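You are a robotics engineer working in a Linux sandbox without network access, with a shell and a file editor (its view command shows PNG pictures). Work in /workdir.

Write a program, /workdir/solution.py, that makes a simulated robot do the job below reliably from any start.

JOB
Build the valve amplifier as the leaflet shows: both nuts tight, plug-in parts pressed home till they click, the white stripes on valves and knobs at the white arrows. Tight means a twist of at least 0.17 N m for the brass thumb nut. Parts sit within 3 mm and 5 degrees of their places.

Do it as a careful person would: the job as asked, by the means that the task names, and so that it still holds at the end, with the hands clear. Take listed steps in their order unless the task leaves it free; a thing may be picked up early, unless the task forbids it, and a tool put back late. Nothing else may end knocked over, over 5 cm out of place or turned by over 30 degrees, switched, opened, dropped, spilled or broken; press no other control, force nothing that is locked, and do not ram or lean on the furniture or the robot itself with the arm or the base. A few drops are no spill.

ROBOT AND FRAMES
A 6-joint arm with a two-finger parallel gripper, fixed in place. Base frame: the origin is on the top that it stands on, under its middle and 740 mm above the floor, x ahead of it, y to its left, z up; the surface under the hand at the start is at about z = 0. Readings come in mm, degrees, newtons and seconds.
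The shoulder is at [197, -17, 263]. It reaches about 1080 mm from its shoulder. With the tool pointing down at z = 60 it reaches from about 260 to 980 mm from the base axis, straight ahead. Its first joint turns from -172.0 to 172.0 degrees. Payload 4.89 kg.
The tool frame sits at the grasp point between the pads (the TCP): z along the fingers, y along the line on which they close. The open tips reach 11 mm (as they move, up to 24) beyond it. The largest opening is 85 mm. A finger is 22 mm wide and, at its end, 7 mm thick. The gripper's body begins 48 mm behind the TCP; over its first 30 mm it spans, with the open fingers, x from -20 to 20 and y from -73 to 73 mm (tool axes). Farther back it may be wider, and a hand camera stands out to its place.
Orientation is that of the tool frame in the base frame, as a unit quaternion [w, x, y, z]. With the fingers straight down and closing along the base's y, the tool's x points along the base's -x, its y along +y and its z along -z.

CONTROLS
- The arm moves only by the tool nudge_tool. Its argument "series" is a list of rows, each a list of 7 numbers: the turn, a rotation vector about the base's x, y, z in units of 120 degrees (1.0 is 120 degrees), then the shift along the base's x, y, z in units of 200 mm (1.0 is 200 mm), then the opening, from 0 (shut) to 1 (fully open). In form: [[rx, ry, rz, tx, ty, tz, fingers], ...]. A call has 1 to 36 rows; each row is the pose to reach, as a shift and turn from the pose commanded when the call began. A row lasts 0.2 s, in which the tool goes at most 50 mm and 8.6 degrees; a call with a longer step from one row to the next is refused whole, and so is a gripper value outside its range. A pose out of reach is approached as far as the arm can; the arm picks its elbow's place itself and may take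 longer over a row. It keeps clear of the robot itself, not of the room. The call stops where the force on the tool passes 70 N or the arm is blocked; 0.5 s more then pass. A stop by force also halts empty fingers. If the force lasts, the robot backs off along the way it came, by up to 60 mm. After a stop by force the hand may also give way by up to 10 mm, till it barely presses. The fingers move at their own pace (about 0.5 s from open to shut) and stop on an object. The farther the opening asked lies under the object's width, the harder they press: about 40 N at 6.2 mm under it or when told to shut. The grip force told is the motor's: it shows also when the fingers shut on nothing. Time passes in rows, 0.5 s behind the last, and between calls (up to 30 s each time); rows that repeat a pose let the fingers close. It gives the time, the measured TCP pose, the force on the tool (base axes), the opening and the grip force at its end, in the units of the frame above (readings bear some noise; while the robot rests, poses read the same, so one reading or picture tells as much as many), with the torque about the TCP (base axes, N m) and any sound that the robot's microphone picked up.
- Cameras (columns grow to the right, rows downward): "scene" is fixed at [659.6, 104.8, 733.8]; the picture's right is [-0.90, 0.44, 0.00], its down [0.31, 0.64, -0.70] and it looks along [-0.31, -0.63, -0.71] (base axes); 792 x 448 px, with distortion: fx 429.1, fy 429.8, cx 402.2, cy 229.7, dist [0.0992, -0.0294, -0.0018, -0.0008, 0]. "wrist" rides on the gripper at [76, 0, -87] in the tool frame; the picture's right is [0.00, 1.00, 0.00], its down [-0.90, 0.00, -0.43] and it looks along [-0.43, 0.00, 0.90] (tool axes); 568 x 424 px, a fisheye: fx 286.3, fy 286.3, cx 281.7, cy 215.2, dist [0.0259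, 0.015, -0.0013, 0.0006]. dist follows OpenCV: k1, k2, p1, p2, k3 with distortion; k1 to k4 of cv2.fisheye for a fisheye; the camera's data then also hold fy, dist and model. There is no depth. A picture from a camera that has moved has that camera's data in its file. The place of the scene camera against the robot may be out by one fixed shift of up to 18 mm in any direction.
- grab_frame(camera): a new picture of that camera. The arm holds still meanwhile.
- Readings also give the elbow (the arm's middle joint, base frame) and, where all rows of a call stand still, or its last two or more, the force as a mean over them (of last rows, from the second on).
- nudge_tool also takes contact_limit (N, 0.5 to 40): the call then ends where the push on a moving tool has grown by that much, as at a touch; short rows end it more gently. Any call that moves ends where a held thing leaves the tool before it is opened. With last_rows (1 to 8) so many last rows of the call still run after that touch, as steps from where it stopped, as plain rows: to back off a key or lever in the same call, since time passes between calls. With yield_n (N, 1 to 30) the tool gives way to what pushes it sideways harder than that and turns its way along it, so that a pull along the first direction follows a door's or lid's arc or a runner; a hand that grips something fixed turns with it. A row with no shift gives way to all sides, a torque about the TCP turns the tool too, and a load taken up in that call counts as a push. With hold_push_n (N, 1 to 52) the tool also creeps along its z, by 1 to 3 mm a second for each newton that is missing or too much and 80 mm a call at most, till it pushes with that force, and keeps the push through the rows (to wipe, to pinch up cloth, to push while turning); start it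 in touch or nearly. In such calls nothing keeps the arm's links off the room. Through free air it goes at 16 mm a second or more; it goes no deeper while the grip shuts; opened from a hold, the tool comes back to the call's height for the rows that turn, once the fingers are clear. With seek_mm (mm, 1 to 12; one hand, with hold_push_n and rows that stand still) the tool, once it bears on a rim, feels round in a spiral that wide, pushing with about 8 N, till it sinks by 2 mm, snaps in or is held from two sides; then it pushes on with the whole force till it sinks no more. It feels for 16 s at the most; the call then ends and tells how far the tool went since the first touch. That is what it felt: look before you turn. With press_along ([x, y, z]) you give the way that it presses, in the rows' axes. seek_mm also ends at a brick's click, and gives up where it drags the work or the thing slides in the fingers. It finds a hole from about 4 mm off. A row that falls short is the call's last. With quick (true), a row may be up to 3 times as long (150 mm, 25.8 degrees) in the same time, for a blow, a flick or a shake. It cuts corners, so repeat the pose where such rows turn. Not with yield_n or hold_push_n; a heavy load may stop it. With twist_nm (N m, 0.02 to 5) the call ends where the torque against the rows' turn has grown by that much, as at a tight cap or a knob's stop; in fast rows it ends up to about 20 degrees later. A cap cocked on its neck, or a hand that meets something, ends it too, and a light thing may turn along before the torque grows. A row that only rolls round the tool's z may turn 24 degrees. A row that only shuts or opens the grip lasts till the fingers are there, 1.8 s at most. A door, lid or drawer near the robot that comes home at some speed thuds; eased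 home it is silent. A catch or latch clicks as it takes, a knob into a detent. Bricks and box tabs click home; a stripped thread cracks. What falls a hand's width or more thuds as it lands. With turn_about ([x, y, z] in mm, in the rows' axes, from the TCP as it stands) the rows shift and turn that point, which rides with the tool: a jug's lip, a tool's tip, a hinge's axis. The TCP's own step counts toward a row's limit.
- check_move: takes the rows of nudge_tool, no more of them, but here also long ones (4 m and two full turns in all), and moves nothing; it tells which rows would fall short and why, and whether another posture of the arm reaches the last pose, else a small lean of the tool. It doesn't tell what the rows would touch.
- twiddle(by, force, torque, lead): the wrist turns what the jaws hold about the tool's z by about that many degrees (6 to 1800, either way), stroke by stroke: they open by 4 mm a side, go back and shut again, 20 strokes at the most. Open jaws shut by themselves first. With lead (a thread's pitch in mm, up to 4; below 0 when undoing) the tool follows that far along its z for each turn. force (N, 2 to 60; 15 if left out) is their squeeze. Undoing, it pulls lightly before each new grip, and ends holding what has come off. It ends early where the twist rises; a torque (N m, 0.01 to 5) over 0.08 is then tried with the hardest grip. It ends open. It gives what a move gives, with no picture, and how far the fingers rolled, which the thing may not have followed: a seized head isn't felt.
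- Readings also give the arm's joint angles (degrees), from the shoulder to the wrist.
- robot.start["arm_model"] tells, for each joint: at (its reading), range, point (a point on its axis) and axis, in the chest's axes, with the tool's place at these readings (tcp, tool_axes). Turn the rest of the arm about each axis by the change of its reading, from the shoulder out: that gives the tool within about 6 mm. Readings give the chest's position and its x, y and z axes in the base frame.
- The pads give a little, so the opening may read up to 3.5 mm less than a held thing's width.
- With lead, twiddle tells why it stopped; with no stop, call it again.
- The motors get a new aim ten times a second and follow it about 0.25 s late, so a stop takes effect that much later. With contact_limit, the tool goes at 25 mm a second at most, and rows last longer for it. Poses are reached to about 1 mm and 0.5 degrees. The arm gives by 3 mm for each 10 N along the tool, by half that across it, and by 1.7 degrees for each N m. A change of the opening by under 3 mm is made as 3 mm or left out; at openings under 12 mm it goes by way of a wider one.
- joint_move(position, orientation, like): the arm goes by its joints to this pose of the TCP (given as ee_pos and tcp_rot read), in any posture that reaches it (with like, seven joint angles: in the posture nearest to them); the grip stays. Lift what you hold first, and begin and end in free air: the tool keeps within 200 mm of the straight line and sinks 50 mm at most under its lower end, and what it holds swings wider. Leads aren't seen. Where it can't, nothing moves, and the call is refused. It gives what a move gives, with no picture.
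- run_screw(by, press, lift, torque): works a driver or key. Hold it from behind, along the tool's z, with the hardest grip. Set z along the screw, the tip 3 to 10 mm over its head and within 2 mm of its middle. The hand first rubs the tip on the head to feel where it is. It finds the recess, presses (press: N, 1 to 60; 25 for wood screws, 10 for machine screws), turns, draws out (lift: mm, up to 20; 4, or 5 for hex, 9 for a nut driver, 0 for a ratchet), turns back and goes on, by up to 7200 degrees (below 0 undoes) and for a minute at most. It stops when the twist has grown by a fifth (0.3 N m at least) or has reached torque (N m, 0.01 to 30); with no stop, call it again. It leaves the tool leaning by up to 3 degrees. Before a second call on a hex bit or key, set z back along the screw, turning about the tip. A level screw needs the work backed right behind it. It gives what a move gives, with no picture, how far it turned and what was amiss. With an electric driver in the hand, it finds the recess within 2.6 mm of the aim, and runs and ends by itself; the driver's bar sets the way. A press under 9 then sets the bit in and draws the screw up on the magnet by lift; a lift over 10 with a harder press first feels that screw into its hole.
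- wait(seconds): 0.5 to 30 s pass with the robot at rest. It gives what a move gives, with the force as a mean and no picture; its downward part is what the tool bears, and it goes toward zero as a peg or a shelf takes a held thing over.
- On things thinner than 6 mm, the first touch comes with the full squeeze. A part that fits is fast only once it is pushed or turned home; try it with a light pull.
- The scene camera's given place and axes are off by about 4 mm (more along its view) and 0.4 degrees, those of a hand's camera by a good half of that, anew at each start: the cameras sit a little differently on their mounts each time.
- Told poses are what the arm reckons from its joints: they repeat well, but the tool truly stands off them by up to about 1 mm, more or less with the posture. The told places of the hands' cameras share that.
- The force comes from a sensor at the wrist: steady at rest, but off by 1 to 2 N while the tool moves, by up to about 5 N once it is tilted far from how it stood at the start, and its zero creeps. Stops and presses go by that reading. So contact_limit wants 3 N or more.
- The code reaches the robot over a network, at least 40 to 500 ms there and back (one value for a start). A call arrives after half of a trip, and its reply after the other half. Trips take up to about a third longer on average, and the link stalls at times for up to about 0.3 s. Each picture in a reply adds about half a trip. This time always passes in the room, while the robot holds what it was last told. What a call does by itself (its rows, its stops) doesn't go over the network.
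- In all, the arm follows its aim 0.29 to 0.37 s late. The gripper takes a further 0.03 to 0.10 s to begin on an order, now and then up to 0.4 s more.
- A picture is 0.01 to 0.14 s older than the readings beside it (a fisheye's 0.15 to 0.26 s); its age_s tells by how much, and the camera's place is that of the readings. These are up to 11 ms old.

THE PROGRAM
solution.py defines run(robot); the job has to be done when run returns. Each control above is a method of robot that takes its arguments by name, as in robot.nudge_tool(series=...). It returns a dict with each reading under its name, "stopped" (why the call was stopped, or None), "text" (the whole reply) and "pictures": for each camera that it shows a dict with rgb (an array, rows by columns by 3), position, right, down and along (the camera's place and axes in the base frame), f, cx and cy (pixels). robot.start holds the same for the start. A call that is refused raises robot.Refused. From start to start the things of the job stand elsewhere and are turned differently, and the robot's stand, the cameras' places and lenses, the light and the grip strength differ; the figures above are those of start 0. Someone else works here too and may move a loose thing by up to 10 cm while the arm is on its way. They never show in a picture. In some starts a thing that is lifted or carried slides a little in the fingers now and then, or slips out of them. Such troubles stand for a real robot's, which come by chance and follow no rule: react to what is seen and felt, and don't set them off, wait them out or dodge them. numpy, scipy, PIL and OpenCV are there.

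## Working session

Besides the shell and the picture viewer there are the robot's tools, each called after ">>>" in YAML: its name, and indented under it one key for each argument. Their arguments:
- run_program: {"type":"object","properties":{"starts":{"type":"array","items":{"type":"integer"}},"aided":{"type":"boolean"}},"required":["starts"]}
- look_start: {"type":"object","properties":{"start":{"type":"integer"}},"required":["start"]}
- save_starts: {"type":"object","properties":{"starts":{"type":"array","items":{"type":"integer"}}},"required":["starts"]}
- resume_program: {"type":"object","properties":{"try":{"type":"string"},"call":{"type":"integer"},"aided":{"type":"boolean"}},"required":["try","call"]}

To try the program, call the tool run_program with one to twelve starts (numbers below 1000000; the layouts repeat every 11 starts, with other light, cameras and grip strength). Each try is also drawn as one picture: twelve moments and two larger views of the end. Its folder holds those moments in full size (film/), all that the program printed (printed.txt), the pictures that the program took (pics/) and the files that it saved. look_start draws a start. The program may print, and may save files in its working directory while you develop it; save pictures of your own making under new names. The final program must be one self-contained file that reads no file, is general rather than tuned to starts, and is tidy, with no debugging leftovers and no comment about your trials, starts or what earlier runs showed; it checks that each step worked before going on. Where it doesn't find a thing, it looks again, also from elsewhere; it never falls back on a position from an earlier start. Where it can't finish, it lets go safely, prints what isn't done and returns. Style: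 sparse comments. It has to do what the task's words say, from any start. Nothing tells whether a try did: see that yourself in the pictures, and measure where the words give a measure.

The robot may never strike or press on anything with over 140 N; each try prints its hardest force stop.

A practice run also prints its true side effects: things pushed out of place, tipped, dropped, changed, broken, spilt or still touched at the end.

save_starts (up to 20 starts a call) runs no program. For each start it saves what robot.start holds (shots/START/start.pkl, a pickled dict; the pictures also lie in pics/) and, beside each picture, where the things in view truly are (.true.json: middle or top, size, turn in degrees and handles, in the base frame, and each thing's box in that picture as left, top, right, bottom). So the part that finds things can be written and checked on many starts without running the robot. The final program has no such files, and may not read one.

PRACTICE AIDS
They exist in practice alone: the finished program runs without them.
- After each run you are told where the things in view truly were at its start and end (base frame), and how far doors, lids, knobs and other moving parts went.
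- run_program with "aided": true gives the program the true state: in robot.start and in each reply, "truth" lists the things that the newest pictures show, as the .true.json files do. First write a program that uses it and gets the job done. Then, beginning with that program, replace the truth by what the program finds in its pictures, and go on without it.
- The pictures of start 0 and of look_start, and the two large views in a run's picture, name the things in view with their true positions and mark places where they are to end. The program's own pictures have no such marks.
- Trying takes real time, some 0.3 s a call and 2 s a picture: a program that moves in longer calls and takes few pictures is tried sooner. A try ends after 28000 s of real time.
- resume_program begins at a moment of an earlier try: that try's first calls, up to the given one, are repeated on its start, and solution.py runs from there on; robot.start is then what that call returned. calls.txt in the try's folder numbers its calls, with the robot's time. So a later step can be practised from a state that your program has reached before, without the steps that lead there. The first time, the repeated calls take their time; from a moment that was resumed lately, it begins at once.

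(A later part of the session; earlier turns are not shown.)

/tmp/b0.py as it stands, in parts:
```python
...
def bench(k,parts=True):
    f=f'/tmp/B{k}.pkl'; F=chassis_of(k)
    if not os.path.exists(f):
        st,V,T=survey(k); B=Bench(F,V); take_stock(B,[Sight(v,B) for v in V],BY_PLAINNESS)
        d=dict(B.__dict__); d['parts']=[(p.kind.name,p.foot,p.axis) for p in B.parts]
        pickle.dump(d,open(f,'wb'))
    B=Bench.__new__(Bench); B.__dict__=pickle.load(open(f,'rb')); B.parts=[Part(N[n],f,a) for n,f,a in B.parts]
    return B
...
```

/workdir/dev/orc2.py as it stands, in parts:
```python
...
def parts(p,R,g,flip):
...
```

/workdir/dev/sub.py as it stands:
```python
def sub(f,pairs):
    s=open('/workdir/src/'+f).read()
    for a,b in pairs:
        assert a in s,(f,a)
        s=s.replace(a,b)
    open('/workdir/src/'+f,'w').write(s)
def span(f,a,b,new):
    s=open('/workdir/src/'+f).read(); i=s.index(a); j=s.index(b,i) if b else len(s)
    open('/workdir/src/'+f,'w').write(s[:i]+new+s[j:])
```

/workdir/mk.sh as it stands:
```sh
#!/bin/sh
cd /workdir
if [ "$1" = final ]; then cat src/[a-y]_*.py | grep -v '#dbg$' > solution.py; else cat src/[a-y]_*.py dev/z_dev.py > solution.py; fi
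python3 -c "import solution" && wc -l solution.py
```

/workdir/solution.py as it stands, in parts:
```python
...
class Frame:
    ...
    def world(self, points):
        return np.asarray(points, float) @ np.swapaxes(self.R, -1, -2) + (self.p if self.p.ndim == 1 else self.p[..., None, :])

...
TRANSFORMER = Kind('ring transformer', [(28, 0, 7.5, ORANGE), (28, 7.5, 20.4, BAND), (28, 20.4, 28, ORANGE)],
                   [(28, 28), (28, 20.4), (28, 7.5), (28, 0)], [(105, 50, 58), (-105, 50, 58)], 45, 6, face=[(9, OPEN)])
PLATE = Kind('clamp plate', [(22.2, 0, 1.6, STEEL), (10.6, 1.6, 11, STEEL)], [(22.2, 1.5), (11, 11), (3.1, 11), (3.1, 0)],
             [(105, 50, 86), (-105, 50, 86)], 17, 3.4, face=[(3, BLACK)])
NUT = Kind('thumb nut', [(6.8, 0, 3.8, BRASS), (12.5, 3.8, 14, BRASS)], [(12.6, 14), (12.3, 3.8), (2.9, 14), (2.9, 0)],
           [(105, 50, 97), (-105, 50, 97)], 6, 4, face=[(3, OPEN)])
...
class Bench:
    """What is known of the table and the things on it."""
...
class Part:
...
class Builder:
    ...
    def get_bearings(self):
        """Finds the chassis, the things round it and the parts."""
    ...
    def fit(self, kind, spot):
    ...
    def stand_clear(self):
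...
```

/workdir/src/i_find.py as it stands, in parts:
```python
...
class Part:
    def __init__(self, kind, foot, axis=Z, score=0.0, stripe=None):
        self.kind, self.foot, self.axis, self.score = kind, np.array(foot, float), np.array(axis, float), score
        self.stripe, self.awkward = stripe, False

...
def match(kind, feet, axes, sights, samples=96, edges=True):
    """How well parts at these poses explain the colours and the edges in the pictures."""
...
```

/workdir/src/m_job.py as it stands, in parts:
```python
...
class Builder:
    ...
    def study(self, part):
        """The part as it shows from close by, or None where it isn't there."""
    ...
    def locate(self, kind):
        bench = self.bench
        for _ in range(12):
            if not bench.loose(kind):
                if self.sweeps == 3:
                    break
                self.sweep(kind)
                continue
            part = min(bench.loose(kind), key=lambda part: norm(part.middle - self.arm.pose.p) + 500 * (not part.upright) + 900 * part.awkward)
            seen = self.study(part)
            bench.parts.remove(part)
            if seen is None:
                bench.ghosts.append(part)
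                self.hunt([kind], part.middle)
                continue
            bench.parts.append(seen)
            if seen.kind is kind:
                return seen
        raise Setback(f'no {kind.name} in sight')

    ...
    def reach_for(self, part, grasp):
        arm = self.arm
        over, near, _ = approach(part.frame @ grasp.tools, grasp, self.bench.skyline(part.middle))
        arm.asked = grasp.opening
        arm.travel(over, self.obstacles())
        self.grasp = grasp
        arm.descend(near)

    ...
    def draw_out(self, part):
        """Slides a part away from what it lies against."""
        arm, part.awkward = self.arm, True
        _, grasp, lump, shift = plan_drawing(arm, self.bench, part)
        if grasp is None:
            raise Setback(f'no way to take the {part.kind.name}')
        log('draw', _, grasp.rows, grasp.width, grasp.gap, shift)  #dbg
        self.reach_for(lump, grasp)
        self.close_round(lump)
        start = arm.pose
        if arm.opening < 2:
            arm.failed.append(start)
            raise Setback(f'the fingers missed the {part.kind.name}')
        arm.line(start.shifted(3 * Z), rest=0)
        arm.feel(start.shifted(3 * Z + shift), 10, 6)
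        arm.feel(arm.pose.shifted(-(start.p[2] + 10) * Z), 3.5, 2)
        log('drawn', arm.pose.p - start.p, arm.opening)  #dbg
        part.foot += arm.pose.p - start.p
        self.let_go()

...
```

```bash
cd /workdir; cat > /tmp/tab.py <<'E'
import re,collections,glob
C=collections.defaultdict(lambda:[0,0,0])
for f in glob.glob('/tmp/b5?.txt'):
    for l in open(f):
        m=re.match(r'\d+ (.*?) +tilt(\d+) at \[(.*?)\]',l); x,y,_=map(float,m[3].split())
        where='chassis' if abs(x)<205 and abs(y)<150 else 'foam'
        C[m[1],m[2],where][0 if 'proper inf' not in l else 1 if 'DRAW inf' not in l else 2]+=1
print('; '.join(f'{k[0]}{k[1]} {k[2][0]} {v}' for k,v in sorted(C.items())))
E
python3 /tmp/tab.py
```

```text
capaci90 c [31, 10, 0]; capaci90 f [1, 0, 0]; clamp0 c [42, 0, 0]; clamp0 f [2, 0, 0]; clamp141 c [9, 43, 0]; clamp141 f [2, 3, 0]; clamp180 c [9, 36, 1]; clamp180 f [1, 0, 0]; damper0 c [4, 16, 1]; damper0 f [8, 0, 0]; damper90 c [2, 22, 2]; damper90 f [6, 0, 1]; driver90 c [9, 3, 2]; driver90 f [13, 2, 23]; fuse c107 c [1, 11, 2]; fuse c107 f [1, 4, 1]; fuse c180 c [4, 9, 3]; fuse c180 f [3, 1, 1]; knob180 c [7, 9, 0]; knob180 f [13, 0, 0]; knob90 c [2, 10, 0]; knob90 f [9, 0, 0]; power90 c [13, 1, 3]; power90 f [24, 0, 14]; ring t0 c [49, 0, 0]; ring t0 f [1, 0, 0]; ring t90 c [30, 11, 0]; ring t90 f [1, 0, 0]; thumb0 c [2, 44, 0]; thumb180 c [5, 53, 0]; thumb34 c [5, 47, 0]; thumb90 c [1, 43, 1]
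```

```bash
cd /workdir; cat > dev/x_nut.py <<'E'

def _run(robot):
    robot.start = dict(robot.start, pictures=robot.grab_frame(camera='scene')['pictures'])
    init = Bench.__init__
    def patched(self, chassis, views):
        init(self, chassis, views)
        self.fitted = [Part(k, chassis.world(s)) for k in (TRANSFORMER, PLATE) for s in k.seats] + [Part(NUT, chassis.world(NUT.seats[0]))]
    Bench.__init__ = patched
    b = Builder(robot); b.get_bearings()
    b.tighten = lambda seat: None
    b.fit(NUT, NUT.seats[1]); b.stand_clear()
E
./mk.sh; cat dev/x_nut.py >> solution.py
```

```text
2077 solution.py
```

>>> resume_program:
  try: "025_start103"
  call: 205
  aided: true

```text
start 103: the program ran to its end; ended at 660 s after 92 calls; force stops 0; side effects: none; picture: runs/027_start103/film.png
truly, at the start (base frame, mm): amplifier chassis middle [349.0, -532.0, 52.0], turned -162.0 degrees; ring transformer middle [199.0, -735.0, 14.0], turned -24.0 degrees; clamp plate middle [116.0, -826.0, 6.0], turned -93.0 degrees; ring transformer middle [42.0, -767.0, 14.0], turned -171.0 degrees; clamp plate middle [75.0, -941.0, 6.0], turned 28.0 degrees; red damper ring middle [40.0, -556.0, 6.0], turned 36.0 degrees; red damper ring middle [279.0, -355.0, 6.0], turned -102.0 degrees; brass thumb nut middle [344.0, -716.0, 7.0], turned 18.0 degrees; brass thumb nut middle [288.0, -734.0, 7.0], turned -178.0 degrees; power valve middle [60.0, -293.0, 46.0], turned 180.0 degrees; driver valve middle [205.0, -335.0, 42.0], turned 90.0 degrees; blue capacitor middle [335.0, -845.0, 23.0], turned 144.0 degrees; black knob middle [401.0, -244.0, 9.0], turned 159.0 degrees; power valve middle [137.0, -265.0, 52.0], turned 90.0 degrees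; driver valve middle [205.0, -265.0, 42.0], turned 90.0 degrees; blue capacitor middle [191.0, -857.0, 23.0], turned -176.0 degrees
truly, at the end (base frame, mm): amplifier chassis middle [349.0, -532.0, 52.0], turned -162.0 degrees; ring transformer middle [265.0, -613.0, 72.0], turned -51.0 degrees; clamp plate middle [265.0, -614.0, 91.0], turned -89.0 degrees; ring transformer middle [464.0, -550.0, 72.0], turned -168.0 degrees; clamp plate middle [465.0, -549.0, 92.0], turned 46.0 degrees; red damper ring middle [40.0, -556.0, 6.0], turned 36.0 degrees; red damper ring middle [279.0, -355.0, 6.0], turned -102.0 degrees; brass thumb nut middle [465.0, -550.0, 109.0], turned 6.0 degrees; brass thumb nut middle [265.0, -614.0, 104.0], turned 20.0 degrees; power valve middle [60.0, -293.0, 46.0], turned 180.0 degrees; driver valve middle [205.0, -335.0, 42.0], turned 90.0 degrees; blue capacitor middle [335.0, -845.0, 23.0], turned 144.0 degrees; black knob middle [401.0, -244.0, 9.0], turned 159.0 degrees; power valve middle [137.0, -265.0, 52.0], turned 90.0 degrees; driver valve middle [205.0, -265.0, 42.0], turned 90.0 degrees; blue capacitor middle [191.0, -857.0, 23.0], turned -176.0 degrees
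```

```bash
cd /workdir; grep -v -e rival -e busy -e ' stock ' runs/027_start103/log.txt | cut -c1-230
```

```text
518s #31 find chassis [ 349.73 -533.94    0.  ] 0.90
518s #31 foam score 1.73
518s #31 table [548.76  50.61 262.9 ] [  14.82 -239.11    0.  ] [ 174.61 -266.05    0.  ] True [ 5.09  0.09 -0.19  0.  ]
572s #43 chassis [ 349.75 -534.08    0.  ] -162.32 0.80 [ 0.85 -3.62  0.14 -0.39 -0.02  0.2 ]
583s #48 study <thumb [ 356.  -640.3    9.4] s5.5 ax[-0.08 -0.64  0.77] T[0.  0.3 0.6] t38> [5.1, 5.1]
586s #50 study <thumb [ 356.  -640.2    9.7] s5.3 ax[-0.04 -0.63  0.77] T[0.  0.2 0.3] t38> [4.9, 5.1, 4.8]
586s #50 draw 8.27 [105.    22.    -6.31   6.12   0.     4.67] 26.52 11.00 [ 18.12 -67.61   0.  ]
606s #57 grip 25.60 [ 1.2 -2.   2.1] [-0.13 -0.78  1.1 ] 33.70
612s #60 drawn [ 17.7 -67.7   0.3] 25.20
623s #67 study <thumb [ 373.4 -704.     7. ] s5.8 T[-0.4 -0.   0. ]> [5.7, 5.4]
623s #67 plan True 0.21 [105.   0.   0.   4.   0.   0.] 13 [ 464.98 -549.84   97.  ] [-76.02  54.81  72.57 127.37  90.    -1.02] [-64.94  37.04  89.83 126.88  90.     7.38]
634s #71 shown 1.00
634s #71 near <thumb [ 373.6 -703.7    7. ] s5.8 T[-0.6 -0.3  0. ]> [0.19 0.21 0.  ] 4.71 0.84
642s #77 grip 24.80 [ 0.2 -0.1  0.5] [0.12 0.45 0.3 ] 34.30
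648s #81 local [0.1  0.07 0.  ] 0.11 0.87
649s #83 hold <thumb [ 465.3 -549.4  121.5] s5.8 ax[0. 0. 1.] T[-0.3 -0.6  0.5] t1> change [-0.12 -0.13  0.  ] None
649s #83 local [ 0.11  0.11 -0.  ] 0.14 0.83
654s #87 IN thumb nut 5.30 
658s #91 after <thumb [ 464.8 -549.8  109. ] s0.0 T[ 0.2 -0.2 -0. ]> [-0.14  0.04  5.02] 0.71 None want y -252.32
660s #92 END cpu 44.76
```

>>> resume_program:
  try: "025_start107"
  call: 204
  aided: true

```text
start 107: the program ran to its end; ended at 1012 s after 249 calls; force stops 0; side effects: none; picture: runs/028_start107/film.png
truly, at the start (base frame, mm): amplifier chassis middle [411.0, -522.0, 52.0], turned 176.0 degrees; ring transformer middle [174.0, -725.0, 14.0], turned -34.0 degrees; clamp plate middle [155.0, -534.0, 6.0], turned 180.0 degrees; ring transformer middle [510.0, -752.0, 14.0], turned -177.0 degrees; clamp plate middle [306.0, -734.0, 6.0], turned 143.0 degrees; red damper ring middle [502.0, -257.0, 6.0], turned 80.0 degrees; red damper ring middle [372.0, -353.0, 6.0], turned -48.0 degrees; brass thumb nut middle [342.0, -667.0, 7.0], turned 52.0 degrees; brass thumb nut middle [422.0, -718.0, 7.0], turned 176.0 degrees; power valve middle [71.0, -258.0, 15.0], turned 95.0 degrees; driver valve middle [340.0, -377.0, 29.0], turned -152.0 degrees; blue capacitor middle [199.0, -972.0, 23.0], turned -159.0 degrees; black knob middle [410.0, -246.0, 9.0], turned 114.0 degrees; power valve middle [181.0, -202.0, 52.0], turned 85.0 degrees; driver valve middle [249.0, -208.0, 42.0], turned 85.0 degrees; blue capacitor middle [312.0, -863.0, 23.0], turned 158.0 degrees
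truly, at the end (base frame, mm): amplifier chassis middle [411.0, -522.0, 52.0], turned 176.0 degrees; ring transformer middle [513.0, -581.0, 72.0], turned 8.0 degrees; clamp plate middle [513.0, -581.0, 92.0], turned -154.0 degrees; ring transformer middle [304.0, -565.0, 72.0], turned -166.0 degrees; clamp plate middle [303.0, -566.0, 92.0], turned 147.0 degrees; red damper ring middle [502.0, -257.0, 6.0], turned 80.0 degrees; red damper ring middle [372.0, -353.0, 6.0], turned -48.0 degrees; brass thumb nut middle [303.0, -566.0, 104.0], turned -112.0 degrees; brass thumb nut middle [512.0, -581.0, 109.0], turned -21.0 degrees; power valve middle [71.0, -258.0, 15.0], turned 95.0 degrees; driver valve middle [340.0, -377.0, 29.0], turned -152.0 degrees; blue capacitor middle [199.0, -972.0, 23.0], turned -159.0 degrees; black knob middle [410.0, -246.0, 9.0], turned 114.0 degrees; power valve middle [181.0, -202.0, 52.0], turned 85.0 degrees; driver valve middle [249.0, -208.0, 42.0], turned 85.0 degrees; blue capacitor middle [312.0, -863.0, 23.0], turned 158.0 degrees
Trying again: the thumb nut slipped out.
Trying again: the arm fell short (stopped in row 8: the held thing left the tool; the commanded pose is now the measured one).
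```

```bash
cd /workdir; grep -v -e rival -e busy -e ' stock ' -e shown -e 'find chassis' runs/028_start107/log.txt | cut -c1-200
```

```text
536s #31 foam score 1.84
536s #31 table [497.02 148.69 262.9 ] [ -25.55 -203.48    0.  ] [ 218.82 -204.68    0.  ] True [ 5.27  0.09 -0.2   0.  ]
590s #43 chassis [ 412.17 -522.95    0.  ] 175.88 0.81 [-0.42 -1.73  0.27 -0.34  0.2  -0.12]
598s #47 study <thumb [ 467.8 -636.7   11.6] s3.7 ax[-0.05  1.    0.  ] T[-0.8 -0.3  0.4] t90> [3.8, 3.3]
604s #49 study <thumb [ 467.8 -636.8   11.6] s3.7 ax[-0.05  1.   -0.  ] T[-0.8 -0.2  0.4] t90> [3.8, 3.3, 3.5]
604s #49 draw 2.75 [82.5  12.   -2.34  4.29  0.    1.6 ] 27.11 11.00 [ -0. -70.   0.]
622s #57 grip 23.10 [1.6 1.  0.2] [0.34 0.59 0.39] 41.30
629s #60 drawn [  0.2 -69.9   0. ] 23.10
640s #67 study <thumb [ 468.5 -706.6   11.6] s4.6 ax[ 0.15  0.99 -0.01] T[-1.5 -0.4  0.4] t90> [5.2, 3.6]
643s #69 study <thumb [ 468.6 -706.6   11.6] s4.6 ax[ 0.15  0.99 -0.  ] T[-1.6 -0.4  0.4] t90> [5.3, 3.6, 4.2]
643s #69 plan False 12.73 [165.  72.   1.   7.  26.  11.] 13 [ 214.83 -724.1     2.98] [-70.74  54.58  83.93 161.56  85.94  31.24] [-77.6   75.42  32.27  72.76 122.08 -37.26]
657s #74 near <thumb [ 469.1 -707.3   11.6] s4.6 ax[ 0.15  0.99 -0.  ] T[-2.1  0.3  0.4] t90> [ 0.57 -0.69  0.  ] 5.43 0.67
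663s #78 grip 24.10 [0.5 0.8 4. ] [0.01 0.24 1.1 ] 41.50
676s #83 hold <thumb [ 212.  -722.7   27.4] s4.6 ax[-0.38  0.22  0.9 ] T[-0.  -1.3 -0.4] t27> change [-0.14  0.11 -0.  ] None
680s #84 set down 0.89 [0.9 0.5 0.6]
692s #91 study <thumb [ 215.1 -726.1    7. ] s6.0 T[-1.1 -0.9  0. ]> [5.9, 5.4]
692s #91 plan True 0.08 [90.  0.  0.  4.  0.  0.] 13 [ 513.3  -580.37   97.  ] [-88.34  51.73  79.09 130.82  90.     1.66] [-62.49  43.15  78.57 121.71  90.     1.63]
702s #95 near <thumb [ 215.3 -726.4    7. ] s6.0 T[-1.3 -0.6  0. ]> [ 0.28 -0.21  0.  ] 4.35 0.60
710s #101 grip 25.20 [1.2 1.1 0. ] [ 0.26 -0.05  0.5 ] 41.90
714s #103 SETBACK the thumb nut slipped out | stopped in row 5: the held thing left the tool; the commanded pose is now the measured one [ 215.5 -725.7  134.6]
733s #113 hunt [ 215.5 -725.7  134.6] <thumb [ 229.  -764.5    7. ] s5.4 ax[ 0.  0. -1.] T[-1.  -0.5  0. ] t180>
740s #117 study <thumb [ 228.6 -764.8    7. ] s5.0 ax[ 0.  0. -1.] T[-0.6 -0.2  0. ] t180> [3.8, 5.7]
745s #119 study <thumb [ 228.7 -764.8    7. ] s5.3 ax[ 0.  0. -1.] T[-0.7 -0.2  0. ] t180> [3.7, 5.7, 5.2]
745s #119 plan False 28.68 [   0.   -110.     -6.      1.     90.     24.37] 13 [ 207.22 -717.62   12.5 ] [-70.53  82.5   29.5   69.52 152.37 -44.05] [-94.44  47.81  95.65 156.78  74.94 -47.67]
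759s #123 near <thumb [ 226.2 -764.6    7. ] s5.3 ax[ 0.  0. -1.] T[ 1.8 -0.4  0. ] t180> [-2.42  0.2   0.  ] 2.45 0.32
768s #129 grip 24.80 [-1.1 -2.2  6.9] [ 0.74 -1.1  -0.17] 42.00
781s #134 hold <thumb [ 212.2 -722.5   30.8] s5.3 ax[ 0.71 -0.71  0.  ] T[-1.2  0.5  2.2] t90> change [ 0.77 -0.49 -0.  ] None
785s #135 set down -1.68 [1.2 1.4 2.1]
796s #142 study <thumb [ 213.8 -719.9   11.8] s4.5 ax[ 0.7  -0.72 -0.01] T[-0.8 -0.1  0.2] t90> [4.8, 3.9]
800s #144 study <thumb [ 213.8 -719.9   11.7] s4.7 ax[ 0.7  -0.72 -0.01] T[-0.8 -0.1  0.3] t90> [4.8, 3.9, 4.6]
800s #144 plan False 8.42 [  0.   -52.    -3.    10.     0.     5.21] 13 [ 212.17 -722.57    0.  ] [-80.87  74.84  30.31  72.27 110.85 -28.83] [-72.49  61.78  74.77 133.33 141.93  94.08]
815s #149 near <thumb [ 213.1 -719.    11.7] s4.7 ax[ 0.7  -0.72 -0.01] T[-0.1 -1.   0.3] t90> [-0.66  0.98  0.  ] 3.43 0.57
824s #155 grip 23.10 [ 1.   0.5 -0.4] [-0.65 -0.38 -0.1 ] 41.40
830s #158 HEARD thud
830s #158 SETBACK the arm fell short (stopped in row 8: the held thing left the tool; the commanded pose is now the measured one) | stopped in row 8: the held thing left the tool; the commanded pose i
850s #168 hunt [ 226.1 -749.2  176.8] <thumb [ 103.1 -666.5    7. ] s4.9 ax[ 0.  0. -1.] T[-1.1 -0.5  0. ] t180>
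858s #172 study <thumb [ 102.9 -666.5    7. ] s5.3 ax[ 0.  0. -1.] T[-0.9 -0.5 -0. ] t180> [4.6, 5.3]
863s #174 study <thumb [ 102.8 -666.5    7. ] s5.0 ax[ 0.  0. -1.] T[-0.8 -0.5 -0. ] t180> [4.6, 5.3, 4.0]
863s #174 plan False 28.16 [  30.   -110.     -6.      1.     90.     24.37] 13 [ 207.22 -717.62   12.5 ] [-81.45  76.77  38.91  55.97 137.3  -23.23] [-94.44  47.81  95.65 156.78  74.94 -47.67]
876s #178 near <thumb [ 100.5 -665.2    7. ] s5.0 ax[ 0.  0. -1.] T[ 1.5 -1.8 -0. ] t180> [-2.28  1.29  0.  ] 4.22 0.51
885s #184 grip 23.10 [0.3 3.1 4.3] [-0.64 -0.69  2.03] 42.20
898s #189 hold <thumb [ 212.2 -722.4   30.6] s5.0 ax[ 0.71 -0.71 -0.  ] T[-2.2  2.4  1.4] t90> change [ 0.09  0.18 -0.  ] None
902s #190 set down -2.05 [0.1 1.6 2. ]
914s #197 study <thumb [ 211.  -720.1   11.6] s4.8 ax[ 0.71 -0.71 -0.  ] T[-1.   0.1  0.4] t90> [4.4, 4.8]
917s #199 study <thumb [ 210.9 -720.    11.9] s4.6 ax[ 0.7  -0.71 -0.  ] T[-0.9  0.   0.1] t90> [4.4, 4.6, 4.0]
917s #199 plan False 8.43 [  0.   -52.    -3.    10.     0.     5.21] 13 [ 212.17 -722.57    0.  ] [-81.04  74.35  31.3   73.04 111.01 -29.27] [-72.49  61.78  74.77 133.33 141.93  94.08]
932s #204 near <thumb [ 211.3 -720.    11.9] s4.6 ax[ 0.7  -0.71 -0.  ] T[-1.3  0.   0.1] t90> [0.41 0.01 0.  ] 2.19 0.33
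941s #210 grip 23.10 [ 0.3  0.4 -0.7] [ 0.22 -0.4  -0.36] 41.70
957s #216 hold <thumb [ 211.9 -722.5   25.2] s4.6 T[ 0.1  0.5 -1.2]> change [ 0.28 -0.03 -0.  ] None
960s #217 set down 0.74 [0.6 1.1 1.5]
974s #224 study <thumb [ 212.4 -722.1    7. ] s6.1 T[-1.4  0.1  0. ]> [5.4, 6.1]
974s #224 plan True 0.08 [90.  0.  0.  4.  0.  0.] 13 [ 513.3  -580.37   97.  ] [-88.54  51.26  80.1  131.35  90.     1.46] [-62.49  43.15  78.57 121.71  90.     1.63]
982s #228 near <thumb [ 212.5 -721.8    7. ] s6.1 T[-1.5 -0.2  0. ]> [0.1  0.32 0.  ] 4.54 0.68
991s #234 grip 24.80 [0.3 1.  0.4] [ 0.5  -0.31  0.1 ] 41.80
998s #238 local [ 0.12 -0.27 -0.  ] 0.29 0.78
1000s #240 hold <thumb [ 513.1 -580.6  121.3] s6.1 ax[ 0.01 -0.    1.  ] T[-0.1 -0.4  0.7] t1> change [ 0.25 -0.09 -0.  ] None
1000s #240 local [ 0.07 -0.22  0.  ] 0.22 0.78
1005s #244 IN thumb nut 5.30 
1009s #248 after <thumb [ 513.  -580.3  109.3] s0.0 T[-1.  -0.7 -0.3]> [-0.29  0.09  5.26] 0.67 None want y 85.88
1012s #249 END cpu 65.77
```

```bash
cd /workdir; python3 - <<'E'
exec(open('/workdir/dev/sub.py').read())
sub('i_find.py',[("self.stripe, self.awkward = stripe, False","self.stripe, self.attempts = stripe, 0")])
sub('m_job.py',[("900 * part.awkward","900 * part.attempts"),
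("            seen = self.study(part)\n","            seen = self.study(part) if part.attempts < 5 else None\n"),
("            bench.parts.append(seen)\n","            seen.attempts = part.attempts + 1\n            bench.parts.append(seen)\n"),
("        arm, part.awkward = self.arm, True\n","        arm = self.arm\n"),
("""        for _ in range(12):
            try:""","""        for _ in range(20):
            try:""")])
E
grep -n awkward src/*; ./mk.sh final; python3 /tmp/unused.py; cp solution.py dev/final_b.py
```

```text
2008 solution.py
undefined []
long lines 9 148
```

>>> run_program:
  starts: [200,201,202,203,204,205,206,207,208,209,210]

```text
start 200: the program ran to its end; ended at 1762 s after 817 calls; force stops 0; side effects: none; picture: runs/029_start200/film.png
truly, at the start (base frame, mm): amplifier chassis middle [548.0, 317.0, 52.0], turned 176.0 degrees; ring transformer middle [938.0, 165.0, 14.0], turned 171.0 degrees; clamp plate middle [453.0, 478.0, 6.0], turned -9.0 degrees; ring transformer middle [572.0, 149.0, 14.0], turned -79.0 degrees; clamp plate middle [1051.0, 278.0, 6.0], turned -148.0 degrees; red damper ring middle [441.0, 125.0, 6.0], turned 144.0 degrees; red damper ring middle [359.0, 517.0, 6.0], turned -161.0 degrees; brass thumb nut middle [693.0, 483.0, 7.0], turned 163.0 degrees; brass thumb nut middle [834.0, 318.0, 7.0], turned 155.0 degrees; power valve middle [334.0, 268.0, 52.0], turned 178.0 degrees; driver valve middle [337.0, 395.0, 10.0], turned 179.0 degrees; blue capacitor middle [891.0, 332.0, 23.0], turned 84.0 degrees; black knob middle [137.0, 360.0, 9.0], turned -81.0 degrees; power valve middle [347.0, 116.0, 46.0], turned 78.0 degrees; driver valve middle [266.0, 338.0, 42.0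], turned 178.0 degrees; blue capacitor middle [684.0, 163.0, 23.0], turned 113.0 degrees
truly, at the end (base frame, mm): amplifier chassis middle [548.0, 317.0, 52.0], turned 176.0 degrees; ring transformer middle [648.0, 257.0, 72.0], turned 167.0 degrees; clamp plate middle [440.0, 272.0, 91.0], turned -20.0 degrees; ring transformer middle [439.0, 273.0, 72.0], turned -83.0 degrees; clamp plate middle [649.0, 256.0, 91.0], turned 144.0 degrees; red damper ring middle [592.0, 374.0, 73.0], turned -145.0 degrees; red damper ring middle [512.0, 380.0, 73.0], turned -135.0 degrees; brass thumb nut middle [649.0, 257.0, 104.0], turned -23.0 degrees; brass thumb nut middle [439.0, 272.0, 104.0], turned -12.0 degrees; power valve middle [477.0, 330.0, 105.0], turned 176.0 degrees; driver valve middle [592.0, 374.0, 89.0], turned 43.0 degrees; blue capacitor middle [586.0, 254.0, 81.0], turned 80.0 degrees; black knob middle [667.0, 366.0, 70.0], turned 177.0 degrees; power valve middle [620.0, 319.0, 105.0], turned 174.0 degrees; driver valve middle [512.0, 379.0, 89.0], turned -171.0 degrees; blue capacitor middle [501.0, 260.0, 81.0], turned 124.0 degrees
Trying again: the fuse carrier has been moved.
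Trying again: the fuse carrier has been moved.
Trying again: the fuse carrier has been moved.
Trying again: the fuse carrier has been moved.

start 201: the program ran to its end; ended at 1737 s after 757 calls; force stops 0; side effects: none; picture: runs/029_start201/film.png
truly, at the start (base frame, mm): amplifier chassis middle [302.0, -440.0, 52.0], turned -4.0 degrees; ring transformer middle [286.0, -991.0, 14.0], turned -159.0 degrees; clamp plate middle [200.0, -595.0, 6.0], turned -110.0 degrees; ring transformer middle [-22.0, -824.0, 14.0], turned -17.0 degrees; clamp plate middle [123.0, -768.0, 6.0], turned 157.0 degrees; red damper ring middle [57.0, -495.0, 6.0], turned 116.0 degrees; red damper ring middle [302.0, -217.0, 6.0], turned -170.0 degrees; brass thumb nut middle [293.0, -579.0, 7.0], turned 68.0 degrees; brass thumb nut middle [322.0, -635.0, 7.0], turned -67.0 degrees; power valve middle [1.0, -274.0, 15.0], turned -174.0 degrees; driver valve middle [243.0, -249.0, 29.0], turned -173.0 degrees; blue capacitor middle [276.0, -695.0, 23.0], turned 167.0 degrees; black knob middle [455.0, -244.0, 9.0], turned 133.0 degrees; power valve middle [126.0, -266.0, 35.0], turned 175.0 degrees; driver valve middle [205.0, -215.0, 42.0], turned 90.0 degrees; blue capacitor middle [51.0, -626.0, 23.0], turned -128.0 degrees
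truly, at the end (base frame, mm): amplifier chassis middle [302.0, -439.0, 52.0], turned -4.0 degrees; ring transformer middle [202.0, -380.0, 72.0], turned 152.0 degrees; clamp plate middle [411.0, -395.0, 91.0], turned -84.0 degrees; ring transformer middle [411.0, -395.0, 72.0], turned 24.0 degrees; clamp plate middle [202.0, -380.0, 91.0], turned 153.0 degrees; red damper ring middle [338.0, -502.0, 73.0], turned 141.0 degrees; red damper ring middle [258.0, -496.0, 73.0], turned 173.0 degrees; brass thumb nut middle [411.0, -395.0, 104.0], turned -97.0 degrees; brass thumb nut middle [201.0, -380.0, 104.0], turned 99.0 degrees; power valve middle [230.0, -442.0, 105.0], turned -5.0 degrees; driver valve middle [338.0, -502.0, 89.0], turned 152.0 degrees; blue capacitor middle [350.0, -382.0, 81.0], turned -152.0 degrees; black knob middle [413.0, -505.0, 70.0], turned -4.0 degrees; power valve middle [374.0, -452.0, 105.0], turned -5.0 degrees; driver valve middle [258.0, -496.0, 89.0], turned 101.0 degrees; blue capacitor middle [264.0, -376.0, 81.0], turned -49.0 degrees
Trying again: the capacitor has been moved.

start 202: the program ran to its end; ended at 1584 s after 711 calls; force stops 0; side effects: none; picture: runs/029_start202/film.png
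truly, at the start (base frame, mm): amplifier chassis middle [349.0, -532.0, 52.0], turned -162.0 degrees; ring transformer middle [199.0, -735.0, 14.0], turned -24.0 degrees; clamp plate middle [117.0, -826.0, 6.0], turned -93.0 degrees; ring transformer middle [43.0, -767.0, 14.0], turned -171.0 degrees; clamp plate middle [76.0, -941.0, 6.0], turned 28.0 degrees; red damper ring middle [40.0, -556.0, 6.0], turned 36.0 degrees; red damper ring middle [279.0, -355.0, 6.0], turned -102.0 degrees; brass thumb nut middle [344.0, -716.0, 7.0], turned 18.0 degrees; brass thumb nut middle [288.0, -733.0, 7.0], turned -178.0 degrees; power valve middle [60.0, -293.0, 46.0], turned 180.0 degrees; driver valve middle [205.0, -335.0, 42.0], turned 90.0 degrees; blue capacitor middle [335.0, -845.0, 23.0], turned 144.0 degrees; black knob middle [401.0, -244.0, 9.0], turned 159.0 degrees; power valve middle [137.0, -265.0, 52.0], turned 90.0 degrees; driver valve middle [205.0, -265.0, 42.0], turned 90.0 degrees; blue capacitor middle [191.0, -857.0, 23.0], turned -176.0 degrees
truly, at the end (base frame, mm): amplifier chassis middle [349.0, -532.0, 52.0], turned -162.0 degrees; ring transformer middle [265.0, -613.0, 72.0], turned -51.0 degrees; clamp plate middle [265.0, -613.0, 91.0], turned -88.0 degrees; ring transformer middle [465.0, -549.0, 72.0], turned -168.0 degrees; clamp plate middle [465.0, -548.0, 91.0], turned 46.0 degrees; red damper ring middle [369.0, -463.0, 73.0], turned 70.0 degrees; red damper ring middle [293.0, -487.0, 73.0], turned -99.0 degrees; brass thumb nut middle [265.0, -613.0, 104.0], turned -165.0 degrees; brass thumb nut middle [465.0, -549.0, 104.0], turned 36.0 degrees; power valve middle [415.0, -502.0, 105.0], turned -162.0 degrees; driver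 valve middle [293.0, -487.0, 89.0], turned 108.0 degrees; blue capacitor middle [326.0, -602.0, 81.0], turned -169.0 degrees; black knob middle [222.0, -511.0, 70.0], turned -162.0 degrees; power valve middle [278.0, -546.0, 105.0], turned -162.0 degrees; driver valve middle [369.0, -462.0, 89.0], turned -178.0 degrees; blue capacitor middle [408.0, -576.0, 81.0], turned 158.0 degrees
Trying again: the thumb nut has been moved.

start 203: the program ran to its end; ended at 1705 s after 731 calls; force stops 0; side effects: none; picture: runs/029_start203/film.png
truly, at the start (base frame, mm): amplifier chassis middle [300.0, -553.0, 52.0], turned 86.0 degrees; ring transformer middle [117.0, -908.0, 14.0], turned -146.0 degrees; clamp plate middle [305.0, -787.0, 6.0], turned 7.0 degrees; ring transformer middle [227.0, -980.0, 14.0], turned -13.0 degrees; clamp plate middle [223.0, -884.0, 6.0], turned -64.0 degrees; red damper ring middle [378.0, -793.0, 6.0], turned -53.0 degrees; red damper ring middle [128.0, -291.0, 6.0], turned -8.0 degrees; brass thumb nut middle [446.0, -796.0, 7.0], turned -96.0 degrees; brass thumb nut middle [304.0, -963.0, 7.0], turned -164.0 degrees; power valve middle [237.0, -335.0, 52.0], turned 90.0 degrees; driver valve middle [305.0, -335.0, 42.0], turned 90.0 degrees; blue capacitor middle [469.0, -617.0, 23.0], turned 139.0 degrees; black knob middle [475.0, -354.0, 9.0], turned 42.0 degrees; power valve middle [237.0, -265.0, 52.0], turned 90.0 degrees; driver valve middle [358.0, -295.0, 29.0], turned 21.0 degrees; blue capacitor middle [215.0, -818.0, 23.0], turned -106.0 degrees
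truly, at the end (base frame, mm): amplifier chassis middle [300.0, -552.0, 52.0], turned 86.0 degrees; ring transformer middle [256.0, -444.0, 72.0], turned -135.0 degrees; clamp plate middle [256.0, -444.0, 92.0], turned 4.0 degrees; ring transformer middle [240.0, -653.0, 72.0], turned -19.0 degrees; clamp plate middle [241.0, -653.0, 92.0], turned -53.0 degrees; red damper ring middle [363.0, -517.0, 73.0], turned 4.0 degrees; red damper ring middle [357.0, -597.0, 73.0], turned 49.0 degrees; brass thumb nut middle [256.0, -444.0, 104.0], turned 94.0 degrees; brass thumb nut middle [240.0, -653.0, 104.0], turned 38.0 degrees; power valve middle [313.0, -481.0, 105.0], turned 86.0 degrees; driver valve middle [363.0, -517.0, 89.0], turned 131.0 degrees; blue capacitor middle [243.0, -505.0, 81.0], turned 120.0 degrees; black knob middle [366.0, -442.0, 70.0], turned 86.0 degrees; power valve middle [302.0, -625.0, 105.0], turned 87.0 degrees; driver valve middle [357.0, -597.0, 89.0], turned 61.0 degrees; blue capacitor middle [237.0, -591.0, 81.0], turned -96.0 degrees
Trying again: the ring transformer has been moved.

start 204: the program ran to its end; ended at 1703 s after 758 calls; force stops 0; side effects: none; picture: runs/029_start204/film.png
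truly, at the start (base frame, mm): amplifier chassis middle [244.0, -558.0, 52.0], turned 91.0 degrees; ring transformer middle [219.0, -786.0, 14.0], turned 160.0 degrees; clamp plate middle [98.0, -947.0, 6.0], turned -151.0 degrees; ring transformer middle [124.0, -771.0, 14.0], turned 138.0 degrees; clamp plate middle [458.0, -892.0, 6.0], turned 69.0 degrees; red damper ring middle [320.0, -118.0, 6.0], turned 139.0 degrees; red damper ring middle [200.0, -130.0, 6.0], turned 91.0 degrees; brass thumb nut middle [500.0, -712.0, 7.0], turned 38.0 degrees; brass thumb nut middle [318.0, -861.0, 7.0], turned 39.0 degrees; power valve middle [146.0, -342.0, 52.0], turned 85.0 degrees; driver valve middle [279.0, -324.0, 10.0], turned 92.0 degrees; blue capacitor middle [383.0, -606.0, 23.0], turned 24.0 degrees; black knob middle [360.0, -308.0, 9.0], turned 118.0 degrees; power valve middle [152.0, -272.0, 52.0], turned 85.0 degrees; driver valve middle [220.0, -277.0, 42.0], turned 85.0 degrees; blue capacitor middle [206.0, -925.0, 23.0], turned -153.0 degrees
truly, at the end (base frame, mm): amplifier chassis middle [244.0, -557.0, 52.0], turned 91.0 degrees; ring transformer middle [190.0, -454.0, 72.0], turned 161.0 degrees; clamp plate middle [190.0, -453.0, 92.0], turned -150.0 degrees; ring transformer middle [194.0, -663.0, 72.0], turned 140.0 degrees; clamp plate middle [194.0, -663.0, 92.0], turned 46.0 degrees; red damper ring middle [305.0, -597.0, 73.0], turned 168.0 degrees; red damper ring middle [303.0, -516.0, 73.0], turned 122.0 degrees; brass thumb nut middle [194.0, -663.0, 104.0], turned -166.0 degrees; brass thumb nut middle [190.0, -453.0, 104.0], turned -139.0 degrees; power valve middle [251.0, -485.0, 105.0], turned 92.0 degrees; driver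 valve middle [304.0, -596.0, 89.0], turned 15.0 degrees; blue capacitor middle [183.0, -515.0, 81.0], turned -5.0 degrees; black knob middle [300.0, -441.0, 70.0], turned 89.0 degrees; power valve middle [253.0, -629.0, 105.0], turned 91.0 degrees; driver valve middle [303.0, -516.0, 89.0], turned 132.0 degrees; blue capacitor middle [185.0, -601.0, 81.0], turned -152.0 degrees
Trying again: the fuse carrier has been moved.

start 205: the program ran to its end; ended at 1677 s after 741 calls; force stops 0; side effects: none; picture: runs/029_start205/film.png
truly, at the start (base frame, mm): amplifier chassis middle [628.0, 142.0, 52.0], turned 124.0 degrees; ring transformer middle [331.0, 150.0, 14.0], turned -92.0 degrees; clamp plate middle [342.0, -25.0, 6.0], turned -138.0 degrees; ring transformer middle [470.0, -107.0, 14.0], turned -99.0 degrees; clamp plate middle [381.0, -198.0, 6.0], turned -131.0 degrees; red damper ring middle [493.0, 330.0, 6.0], turned -169.0 degrees; red damper ring middle [979.0, 215.0, 6.0], turned 19.0 degrees; brass thumb nut middle [472.0, -11.0, 7.0], turned -21.0 degrees; brass thumb nut middle [380.0, 40.0, 7.0], turned -83.0 degrees; power valve middle [638.0, 373.0, 52.0], turned 45.0 degrees; driver valve middle [686.0, 325.0, 42.0], turned 45.0 degrees; blue capacitor middle [384.0, -89.0, 23.0], turned 48.0 degrees; black knob middle [872.0, 279.0, 9.0], turned 45.0 degrees; power valve middle [687.0, 423.0, 52.0], turned 45.0 degrees; driver valve middle [736.0, 319.0, 29.0], turned 35.0 degrees; blue capacitor middle [478.0, 51.0, 23.0], turned -143.0 degrees
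truly, at the end (base frame, mm): amplifier chassis middle [626.0, 142.0, 52.0], turned 124.0 degrees; ring transformer middle [642.0, 26.0, 72.0], turned -103.0 degrees; clamp plate middle [525.0, 200.0, 92.0], turned -99.0 degrees; ring transformer middle [526.0, 199.0, 72.0], turned -69.0 degrees; clamp plate middle [643.0, 26.0, 92.0], turned -100.0 degrees; red damper ring middle [654.0, 209.0, 73.0], turned 173.0 degrees; red damper ring middle [699.0, 142.0, 73.0], turned 39.0 degrees; brass thumb nut middle [525.0, 200.0, 104.0], turned -161.0 degrees; brass thumb nut middle [642.0, 25.0, 104.0], turned 112.0 degrees; power valve middle [593.0, 206.0, 105.0], turned 124.0 degrees; driver valve middle [654.0, 208.0, 89.0], turned 34.0 degrees; blue capacitor middle [601.0, 72.0, 81.0], turned 82.0 degrees; black knob middle [739.0, 79.0, 70.0], turned 124.0 degrees; power valve middle [673.0, 86.0, 105.0], turned 123.0 degrees; driver valve middle [699.0, 142.0, 89.0], turned 38.0 degrees; blue capacitor middle [553.0, 144.0, 81.0], turned -154.0 degrees
Trying again: the ring transformer slipped out.
Trying again: the knob has been moved.

start 206: the program ran to its end; ended at 1471 s after 671 calls; force stops 0; side effects: none; picture: runs/029_start206/film.png
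truly, at the start (base frame, mm): amplifier chassis middle [411.0, -522.0, 52.0], turned 176.0 degrees; ring transformer middle [174.0, -725.0, 14.0], turned -34.0 degrees; clamp plate middle [155.0, -534.0, 6.0], turned 180.0 degrees; ring transformer middle [510.0, -752.0, 14.0], turned -177.0 degrees; clamp plate middle [306.0, -734.0, 6.0], turned 143.0 degrees; red damper ring middle [502.0, -257.0, 6.0], turned 80.0 degrees; red damper ring middle [372.0, -353.0, 6.0], turned -48.0 degrees; brass thumb nut middle [342.0, -667.0, 7.0], turned 52.0 degrees; brass thumb nut middle [422.0, -718.0, 7.0], turned 176.0 degrees; power valve middle [71.0, -258.0, 15.0], turned 95.0 degrees; driver valve middle [340.0, -377.0, 29.0], turned -152.0 degrees; blue capacitor middle [199.0, -972.0, 23.0], turned -159.0 degrees; black knob middle [410.0, -246.0, 9.0], turned 114.0 degrees; power valve middle [181.0, -202.0, 52.0], turned 85.0 degrees; driver valve middle [249.0, -208.0, 42.0], turned 85.0 degrees; blue capacitor middle [312.0, -863.0, 23.0], turned 158.0 degrees
truly, at the end (base frame, mm): amplifier chassis middle [411.0, -521.0, 52.0], turned 176.0 degrees; ring transformer middle [513.0, -580.0, 72.0], turned 8.0 degrees; clamp plate middle [513.0, -581.0, 92.0], turned -154.0 degrees; ring transformer middle [304.0, -566.0, 72.0], turned -166.0 degrees; clamp plate middle [303.0, -566.0, 92.0], turned 146.0 degrees; red damper ring middle [456.0, -464.0, 73.0], turned 46.0 degrees; red damper ring middle [376.0, -458.0, 73.0], turned -67.0 degrees; brass thumb nut middle [512.0, -581.0, 104.0], turned -100.0 degrees; brass thumb nut middle [303.0, -565.0, 104.0], turned 8.0 degrees; power valve middle [484.0, -518.0, 105.0], turned 175.0 degrees; driver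 valve middle [376.0, -458.0, 89.0], turned -155.0 degrees; blue capacitor middle [450.0, -584.0, 81.0], turned -118.0 degrees; black knob middle [301.0, -455.0, 70.0], turned 175.0 degrees; power valve middle [340.0, -508.0, 105.0], turned 176.0 degrees; driver valve middle [456.0, -464.0, 89.0], turned -143.0 degrees; blue capacitor middle [365.0, -578.0, 81.0], turned -176.0 degrees

start 207: the program ran to its end; ended at 1545 s after 677 calls; force stops 0; side effects: none; picture: runs/029_start207/film.png
truly, at the start (base frame, mm): amplifier chassis middle [425.0, -501.0, 52.0], turned 5.0 degrees; ring transformer middle [295.0, -905.0, 14.0], turned -171.0 degrees; clamp plate middle [369.0, -707.0, 6.0], turned -14.0 degrees; ring transformer middle [222.0, -710.0, 14.0], turned -150.0 degrees; clamp plate middle [211.0, -613.0, 6.0], turned 129.0 degrees; red damper ring middle [417.0, -166.0, 6.0], turned -135.0 degrees; red damper ring middle [434.0, -331.0, 6.0], turned 21.0 degrees; brass thumb nut middle [341.0, -821.0, 7.0], turned 132.0 degrees; brass thumb nut middle [506.0, -803.0, 7.0], turned -125.0 degrees; power valve middle [164.0, -389.0, 46.0], turned 22.0 degrees; driver valve middle [367.0, -330.0, 29.0], turned -112.0 degrees; blue capacitor middle [307.0, -668.0, 23.0], turned -66.0 degrees; black knob middle [489.0, -300.0, 9.0], turned 47.0 degrees; power valve middle [265.0, -270.0, 52.0], turned 88.0 degrees; driver valve middle [393.0, -250.0, 10.0], turned -93.0 degrees; blue capacitor middle [425.0, -816.0, 23.0], turned -167.0 degrees
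truly, at the end (base frame, mm): amplifier chassis middle [424.0, -499.0, 52.0], turned 5.0 degrees; ring transformer middle [316.0, -455.0, 72.0], turned -151.0 degrees; clamp plate middle [315.0, -456.0, 92.0], turned -10.0 degrees; ring transformer middle [525.0, -438.0, 72.0], turned -115.0 degrees; clamp plate middle [525.0, -439.0, 92.0], turned 169.0 degrees; red damper ring middle [390.0, -562.0, 73.0], turned -160.0 degrees; red damper ring middle [470.0, -555.0, 73.0], turned 11.0 degrees; brass thumb nut middle [525.0, -438.0, 104.0], turned -11.0 degrees; brass thumb nut middle [315.0, -456.0, 104.0], turned 66.0 degrees; power valve middle [353.0, -513.0, 105.0], turned 5.0 degrees; driver valve middle [469.0, -555.0, 89.0], turned -121.0 degrees; blue capacitor middle [463.0, -435.0, 81.0], turned -30.0 degrees; black knob middle [544.0, -547.0, 70.0], turned 6.0 degrees; power valve middle [497.0, -501.0, 105.0], turned 5.0 degrees; driver valve middle [390.0, -562.0, 89.0], turned 124.0 degrees; blue capacitor middle [377.0, -443.0, 81.0], turned -117.0 degrees
Trying again: the driver valve has been moved.

start 208: the program ran to its end; ended at 1465 s after 665 calls; force stops 0; side effects: none; picture: runs/029_start208/film.png
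truly, at the start (base frame, mm): amplifier chassis middle [284.0, -520.0, 52.0], turned -176.0 degrees; ring transformer middle [393.0, -699.0, 14.0], turned -1.0 degrees; clamp plate middle [231.0, -861.0, 6.0], turned 122.0 degrees; ring transformer middle [183.0, -694.0, 14.0], turned 106.0 degrees; clamp plate middle [210.0, -970.0, 6.0], turned 13.0 degrees; red damper ring middle [430.0, -214.0, 6.0], turned 178.0 degrees; red damper ring middle [381.0, -293.0, 6.0], turned -107.0 degrees; brass thumb nut middle [517.0, -680.0, 7.0], turned -73.0 degrees; brass thumb nut middle [426.0, -901.0, 7.0], turned 34.0 degrees; power valve middle [215.0, -395.0, 37.0], turned 42.0 degrees; driver valve middle [304.0, -334.0, 42.0], turned 90.0 degrees; blue capacitor middle [269.0, -697.0, 23.0], turned 134.0 degrees; black knob middle [453.0, -356.0, 9.0], turned 109.0 degrees; power valve middle [101.0, -359.0, 46.0], turned -77.0 degrees; driver valve middle [303.0, -264.0, 42.0], turned 90.0 degrees; blue capacitor middle [491.0, -744.0, 23.0], turned -80.0 degrees
truly, at the end (base frame, mm): amplifier chassis middle [284.0, -519.0, 52.0], turned -176.0 degrees; ring transformer middle [392.0, -564.0, 72.0], turned 33.0 degrees; clamp plate middle [182.0, -578.0, 92.0], turned 127.0 degrees; ring transformer middle [183.0, -578.0, 72.0], turned 140.0 degrees; clamp plate middle [392.0, -564.0, 92.0], turned 31.0 degrees; red damper ring middle [320.0, -457.0, 73.0], turned 152.0 degrees; red damper ring middle [240.0, -462.0, 73.0], turned -133.0 degrees; brass thumb nut middle [182.0, -578.0, 104.0], turned 91.0 degrees; brass thumb nut middle [392.0, -564.0, 104.0], turned -135.0 degrees; power valve middle [355.0, -507.0, 105.0], turned -177.0 degrees;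 driver valve middle [240.0, -462.0, 89.0], turned 78.0 degrees; blue capacitor middle [244.0, -582.0, 81.0], turned -177.0 degrees; black knob middle [165.0, -469.0, 70.0], turned -177.0 degrees; power valve middle [211.0, -516.0, 105.0], turned -177.0 degrees; driver valve middle [320.0, -457.0, 89.0], turned 94.0 degrees; blue capacitor middle [330.0, -576.0, 81.0], turned -31.0 degrees

start 209: the program ran to its end; ended at 1176 s after 476 calls; force stops 0; side effects: none; picture: runs/029_start209/film.png
truly, at the start (base frame, mm): amplifier chassis middle [370.0, -625.0, 52.0], turned -177.0 degrees; ring transformer middle [189.0, -964.0, 14.0], turned -25.0 degrees; clamp plate middle [139.0, -522.0, 6.0], turned -172.0 degrees; ring transformer middle [88.0, -858.0, 14.0], turned -10.0 degrees; clamp plate middle [111.0, -644.0, 6.0], turned -136.0 degrees; red damper ring middle [492.0, -165.0, 6.0], turned -84.0 degrees; red damper ring middle [220.0, -480.0, 6.0], turned 99.0 degrees; brass thumb nut middle [428.0, -783.0, 7.0], turned -50.0 degrees; brass thumb nut middle [238.0, -785.0, 7.0], turned -158.0 degrees; power valve middle [295.0, -472.0, 46.0], turned 20.0 degrees; driver valve middle [254.0, -374.0, 29.0], turned 103.0 degrees; blue capacitor middle [366.0, -868.0, 23.0], turned -78.0 degrees; black knob middle [350.0, -236.0, 9.0], turned 81.0 degrees; power valve middle [208.0, -422.0, 46.0], turned -73.0 degrees; driver valve middle [254.0, -265.0, 42.0], turned 90.0 degrees; blue capacitor middle [219.0, -875.0, 23.0], turned -107.0 degrees
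truly, at the end (base frame, mm): amplifier chassis middle [370.0, -625.0, 52.0], turned -177.0 degrees; ring transformer middle [479.0, -671.0, 72.0], turned 19.0 degrees; clamp plate middle [478.0, -671.0, 92.0], turned -162.0 degrees; ring transformer middle [268.0, -682.0, 72.0], turned 23.0 degrees; clamp plate middle [268.0, -683.0, 92.0], turned -132.0 degrees; red damper ring middle [492.0, -165.0, 6.0], turned -84.0 degrees; red damper ring middle [220.0, -480.0, 6.0], turned 99.0 degrees; brass thumb nut middle [268.0, -683.0, 104.0], turned 135.0 degrees; brass thumb nut middle [478.0, -671.0, 104.0], turned 54.0 degrees; power valve middle [295.0, -472.0, 46.0], turned 20.0 degrees; driver valve middle [254.0, -374.0, 29.0], turned 103.0 degrees; blue capacitor middle [366.0, -868.0, 23.0], turned -78.0 degrees; black knob middle [350.0, -236.0, 9.0], turned 81.0 degrees; power valve middle [208.0, -422.0, 46.0], turned -73.0 degrees; driver valve middle [254.0, -265.0, 42.0], turned 90.0 degrees; blue capacitor middle [219.0, -875.0, 23.0], turned -107.0 degrees
Trying again: the fuse carrier does not go home.
Trying again: no fuse carrier in sight.
Trying again: no fuse carrier in sight.
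Trying again: no fuse carrier in sight.
Trying again: no fuse carrier in sight.
Trying again: no fuse carrier in sight.
Trying again: no fuse carrier in sight.
Trying again: no fuse carrier in sight.
Trying again: no fuse carrier in sight.
Trying again: no fuse carrier in sight.
Trying again: no fuse carrier in sight.
Trying again: no fuse carrier in sight.
Trying again: no fuse carrier in sight.
Trying again: no fuse carrier in sight.
Trying again: no fuse carrier in sight.
Trying again: no fuse carrier in sight.
Trying again: no fuse carrier in sight.
Trying again: no fuse carrier in sight.
Trying again: no fuse carrier in sight.
Trying again: no fuse carrier in sight.
Stopped: the fuse carrier could not be fitted. Not fitted: fuse carrier, capacitor, capacitor, rectifier, power valve, power valve, driver valve, driver valve, damper ring, damper ring, knob, knob.

start 210: the program ran to its end; ended at 1410 s after 614 calls; force stops 0; side effects: none; picture: runs/029_start210/film.png
truly, at the start (base frame, mm): amplifier chassis middle [284.0, -550.0, 52.0], turned 90.0 degrees; ring transformer middle [561.0, -703.0, 14.0], turned 51.0 degrees; clamp plate middle [505.0, -572.0, 6.0], turned 48.0 degrees; ring transformer middle [307.0, -912.0, 14.0], turned 147.0 degrees; clamp plate middle [224.0, -905.0, 6.0], turned 90.0 degrees; red damper ring middle [437.0, -263.0, 6.0], turned 149.0 degrees; red damper ring middle [364.0, -156.0, 6.0], turned -92.0 degrees; brass thumb nut middle [412.0, -629.0, 7.0], turned -6.0 degrees; brass thumb nut middle [371.0, -840.0, 7.0], turned 49.0 degrees; power valve middle [130.0, -257.0, 46.0], turned -15.0 degrees; driver valve middle [306.0, -327.0, 42.0], turned 90.0 degrees; blue capacitor middle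 [456.0, -751.0, 23.0], turned 161.0 degrees; black knob middle [542.0, -296.0, 9.0], turned -134.0 degrees; power valve middle [238.0, -256.0, 52.0], turned 90.0 degrees; driver valve middle [346.0, -253.0, 29.0], turned 29.0 degrees; blue capacitor middle [167.0, -785.0, 23.0], turned -125.0 degrees
truly, at the end (base frame, mm): amplifier chassis middle [284.0, -549.0, 52.0], turned 90.0 degrees; ring transformer middle [232.0, -445.0, 72.0], turned 21.0 degrees; clamp plate middle [232.0, -654.0, 92.0], turned 18.0 degrees; ring transformer middle [231.0, -654.0, 72.0], turned 147.0 degrees; clamp plate middle [232.0, -445.0, 92.0], turned 90.0 degrees; red damper ring middle [344.0, -510.0, 73.0], turned 179.0 degrees; red damper ring middle [344.0, -589.0, 73.0], turned -107.0 degrees; brass thumb nut middle [232.0, -444.0, 104.0], turned 98.0 degrees; brass thumb nut middle [231.0, -654.0, 104.0], turned -126.0 degrees; power valve middle [292.0, -621.0, 105.0], turned 89.0 degrees; driver valve middle [344.0, -509.0, 89.0], turned 134.0 degrees; blue capacitor middle [224.0, -592.0, 81.0], turned 145.0 degrees; black knob middle [342.0, -434.0, 70.0], turned 90.0 degrees; power valve middle [292.0, -477.0, 105.0], turned 90.0 degrees; driver valve middle [344.0, -589.0, 89.0], turned 74.0 degrees; blue capacitor middle [224.0, -507.0, 81.0], turned -124.0 degrees
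```

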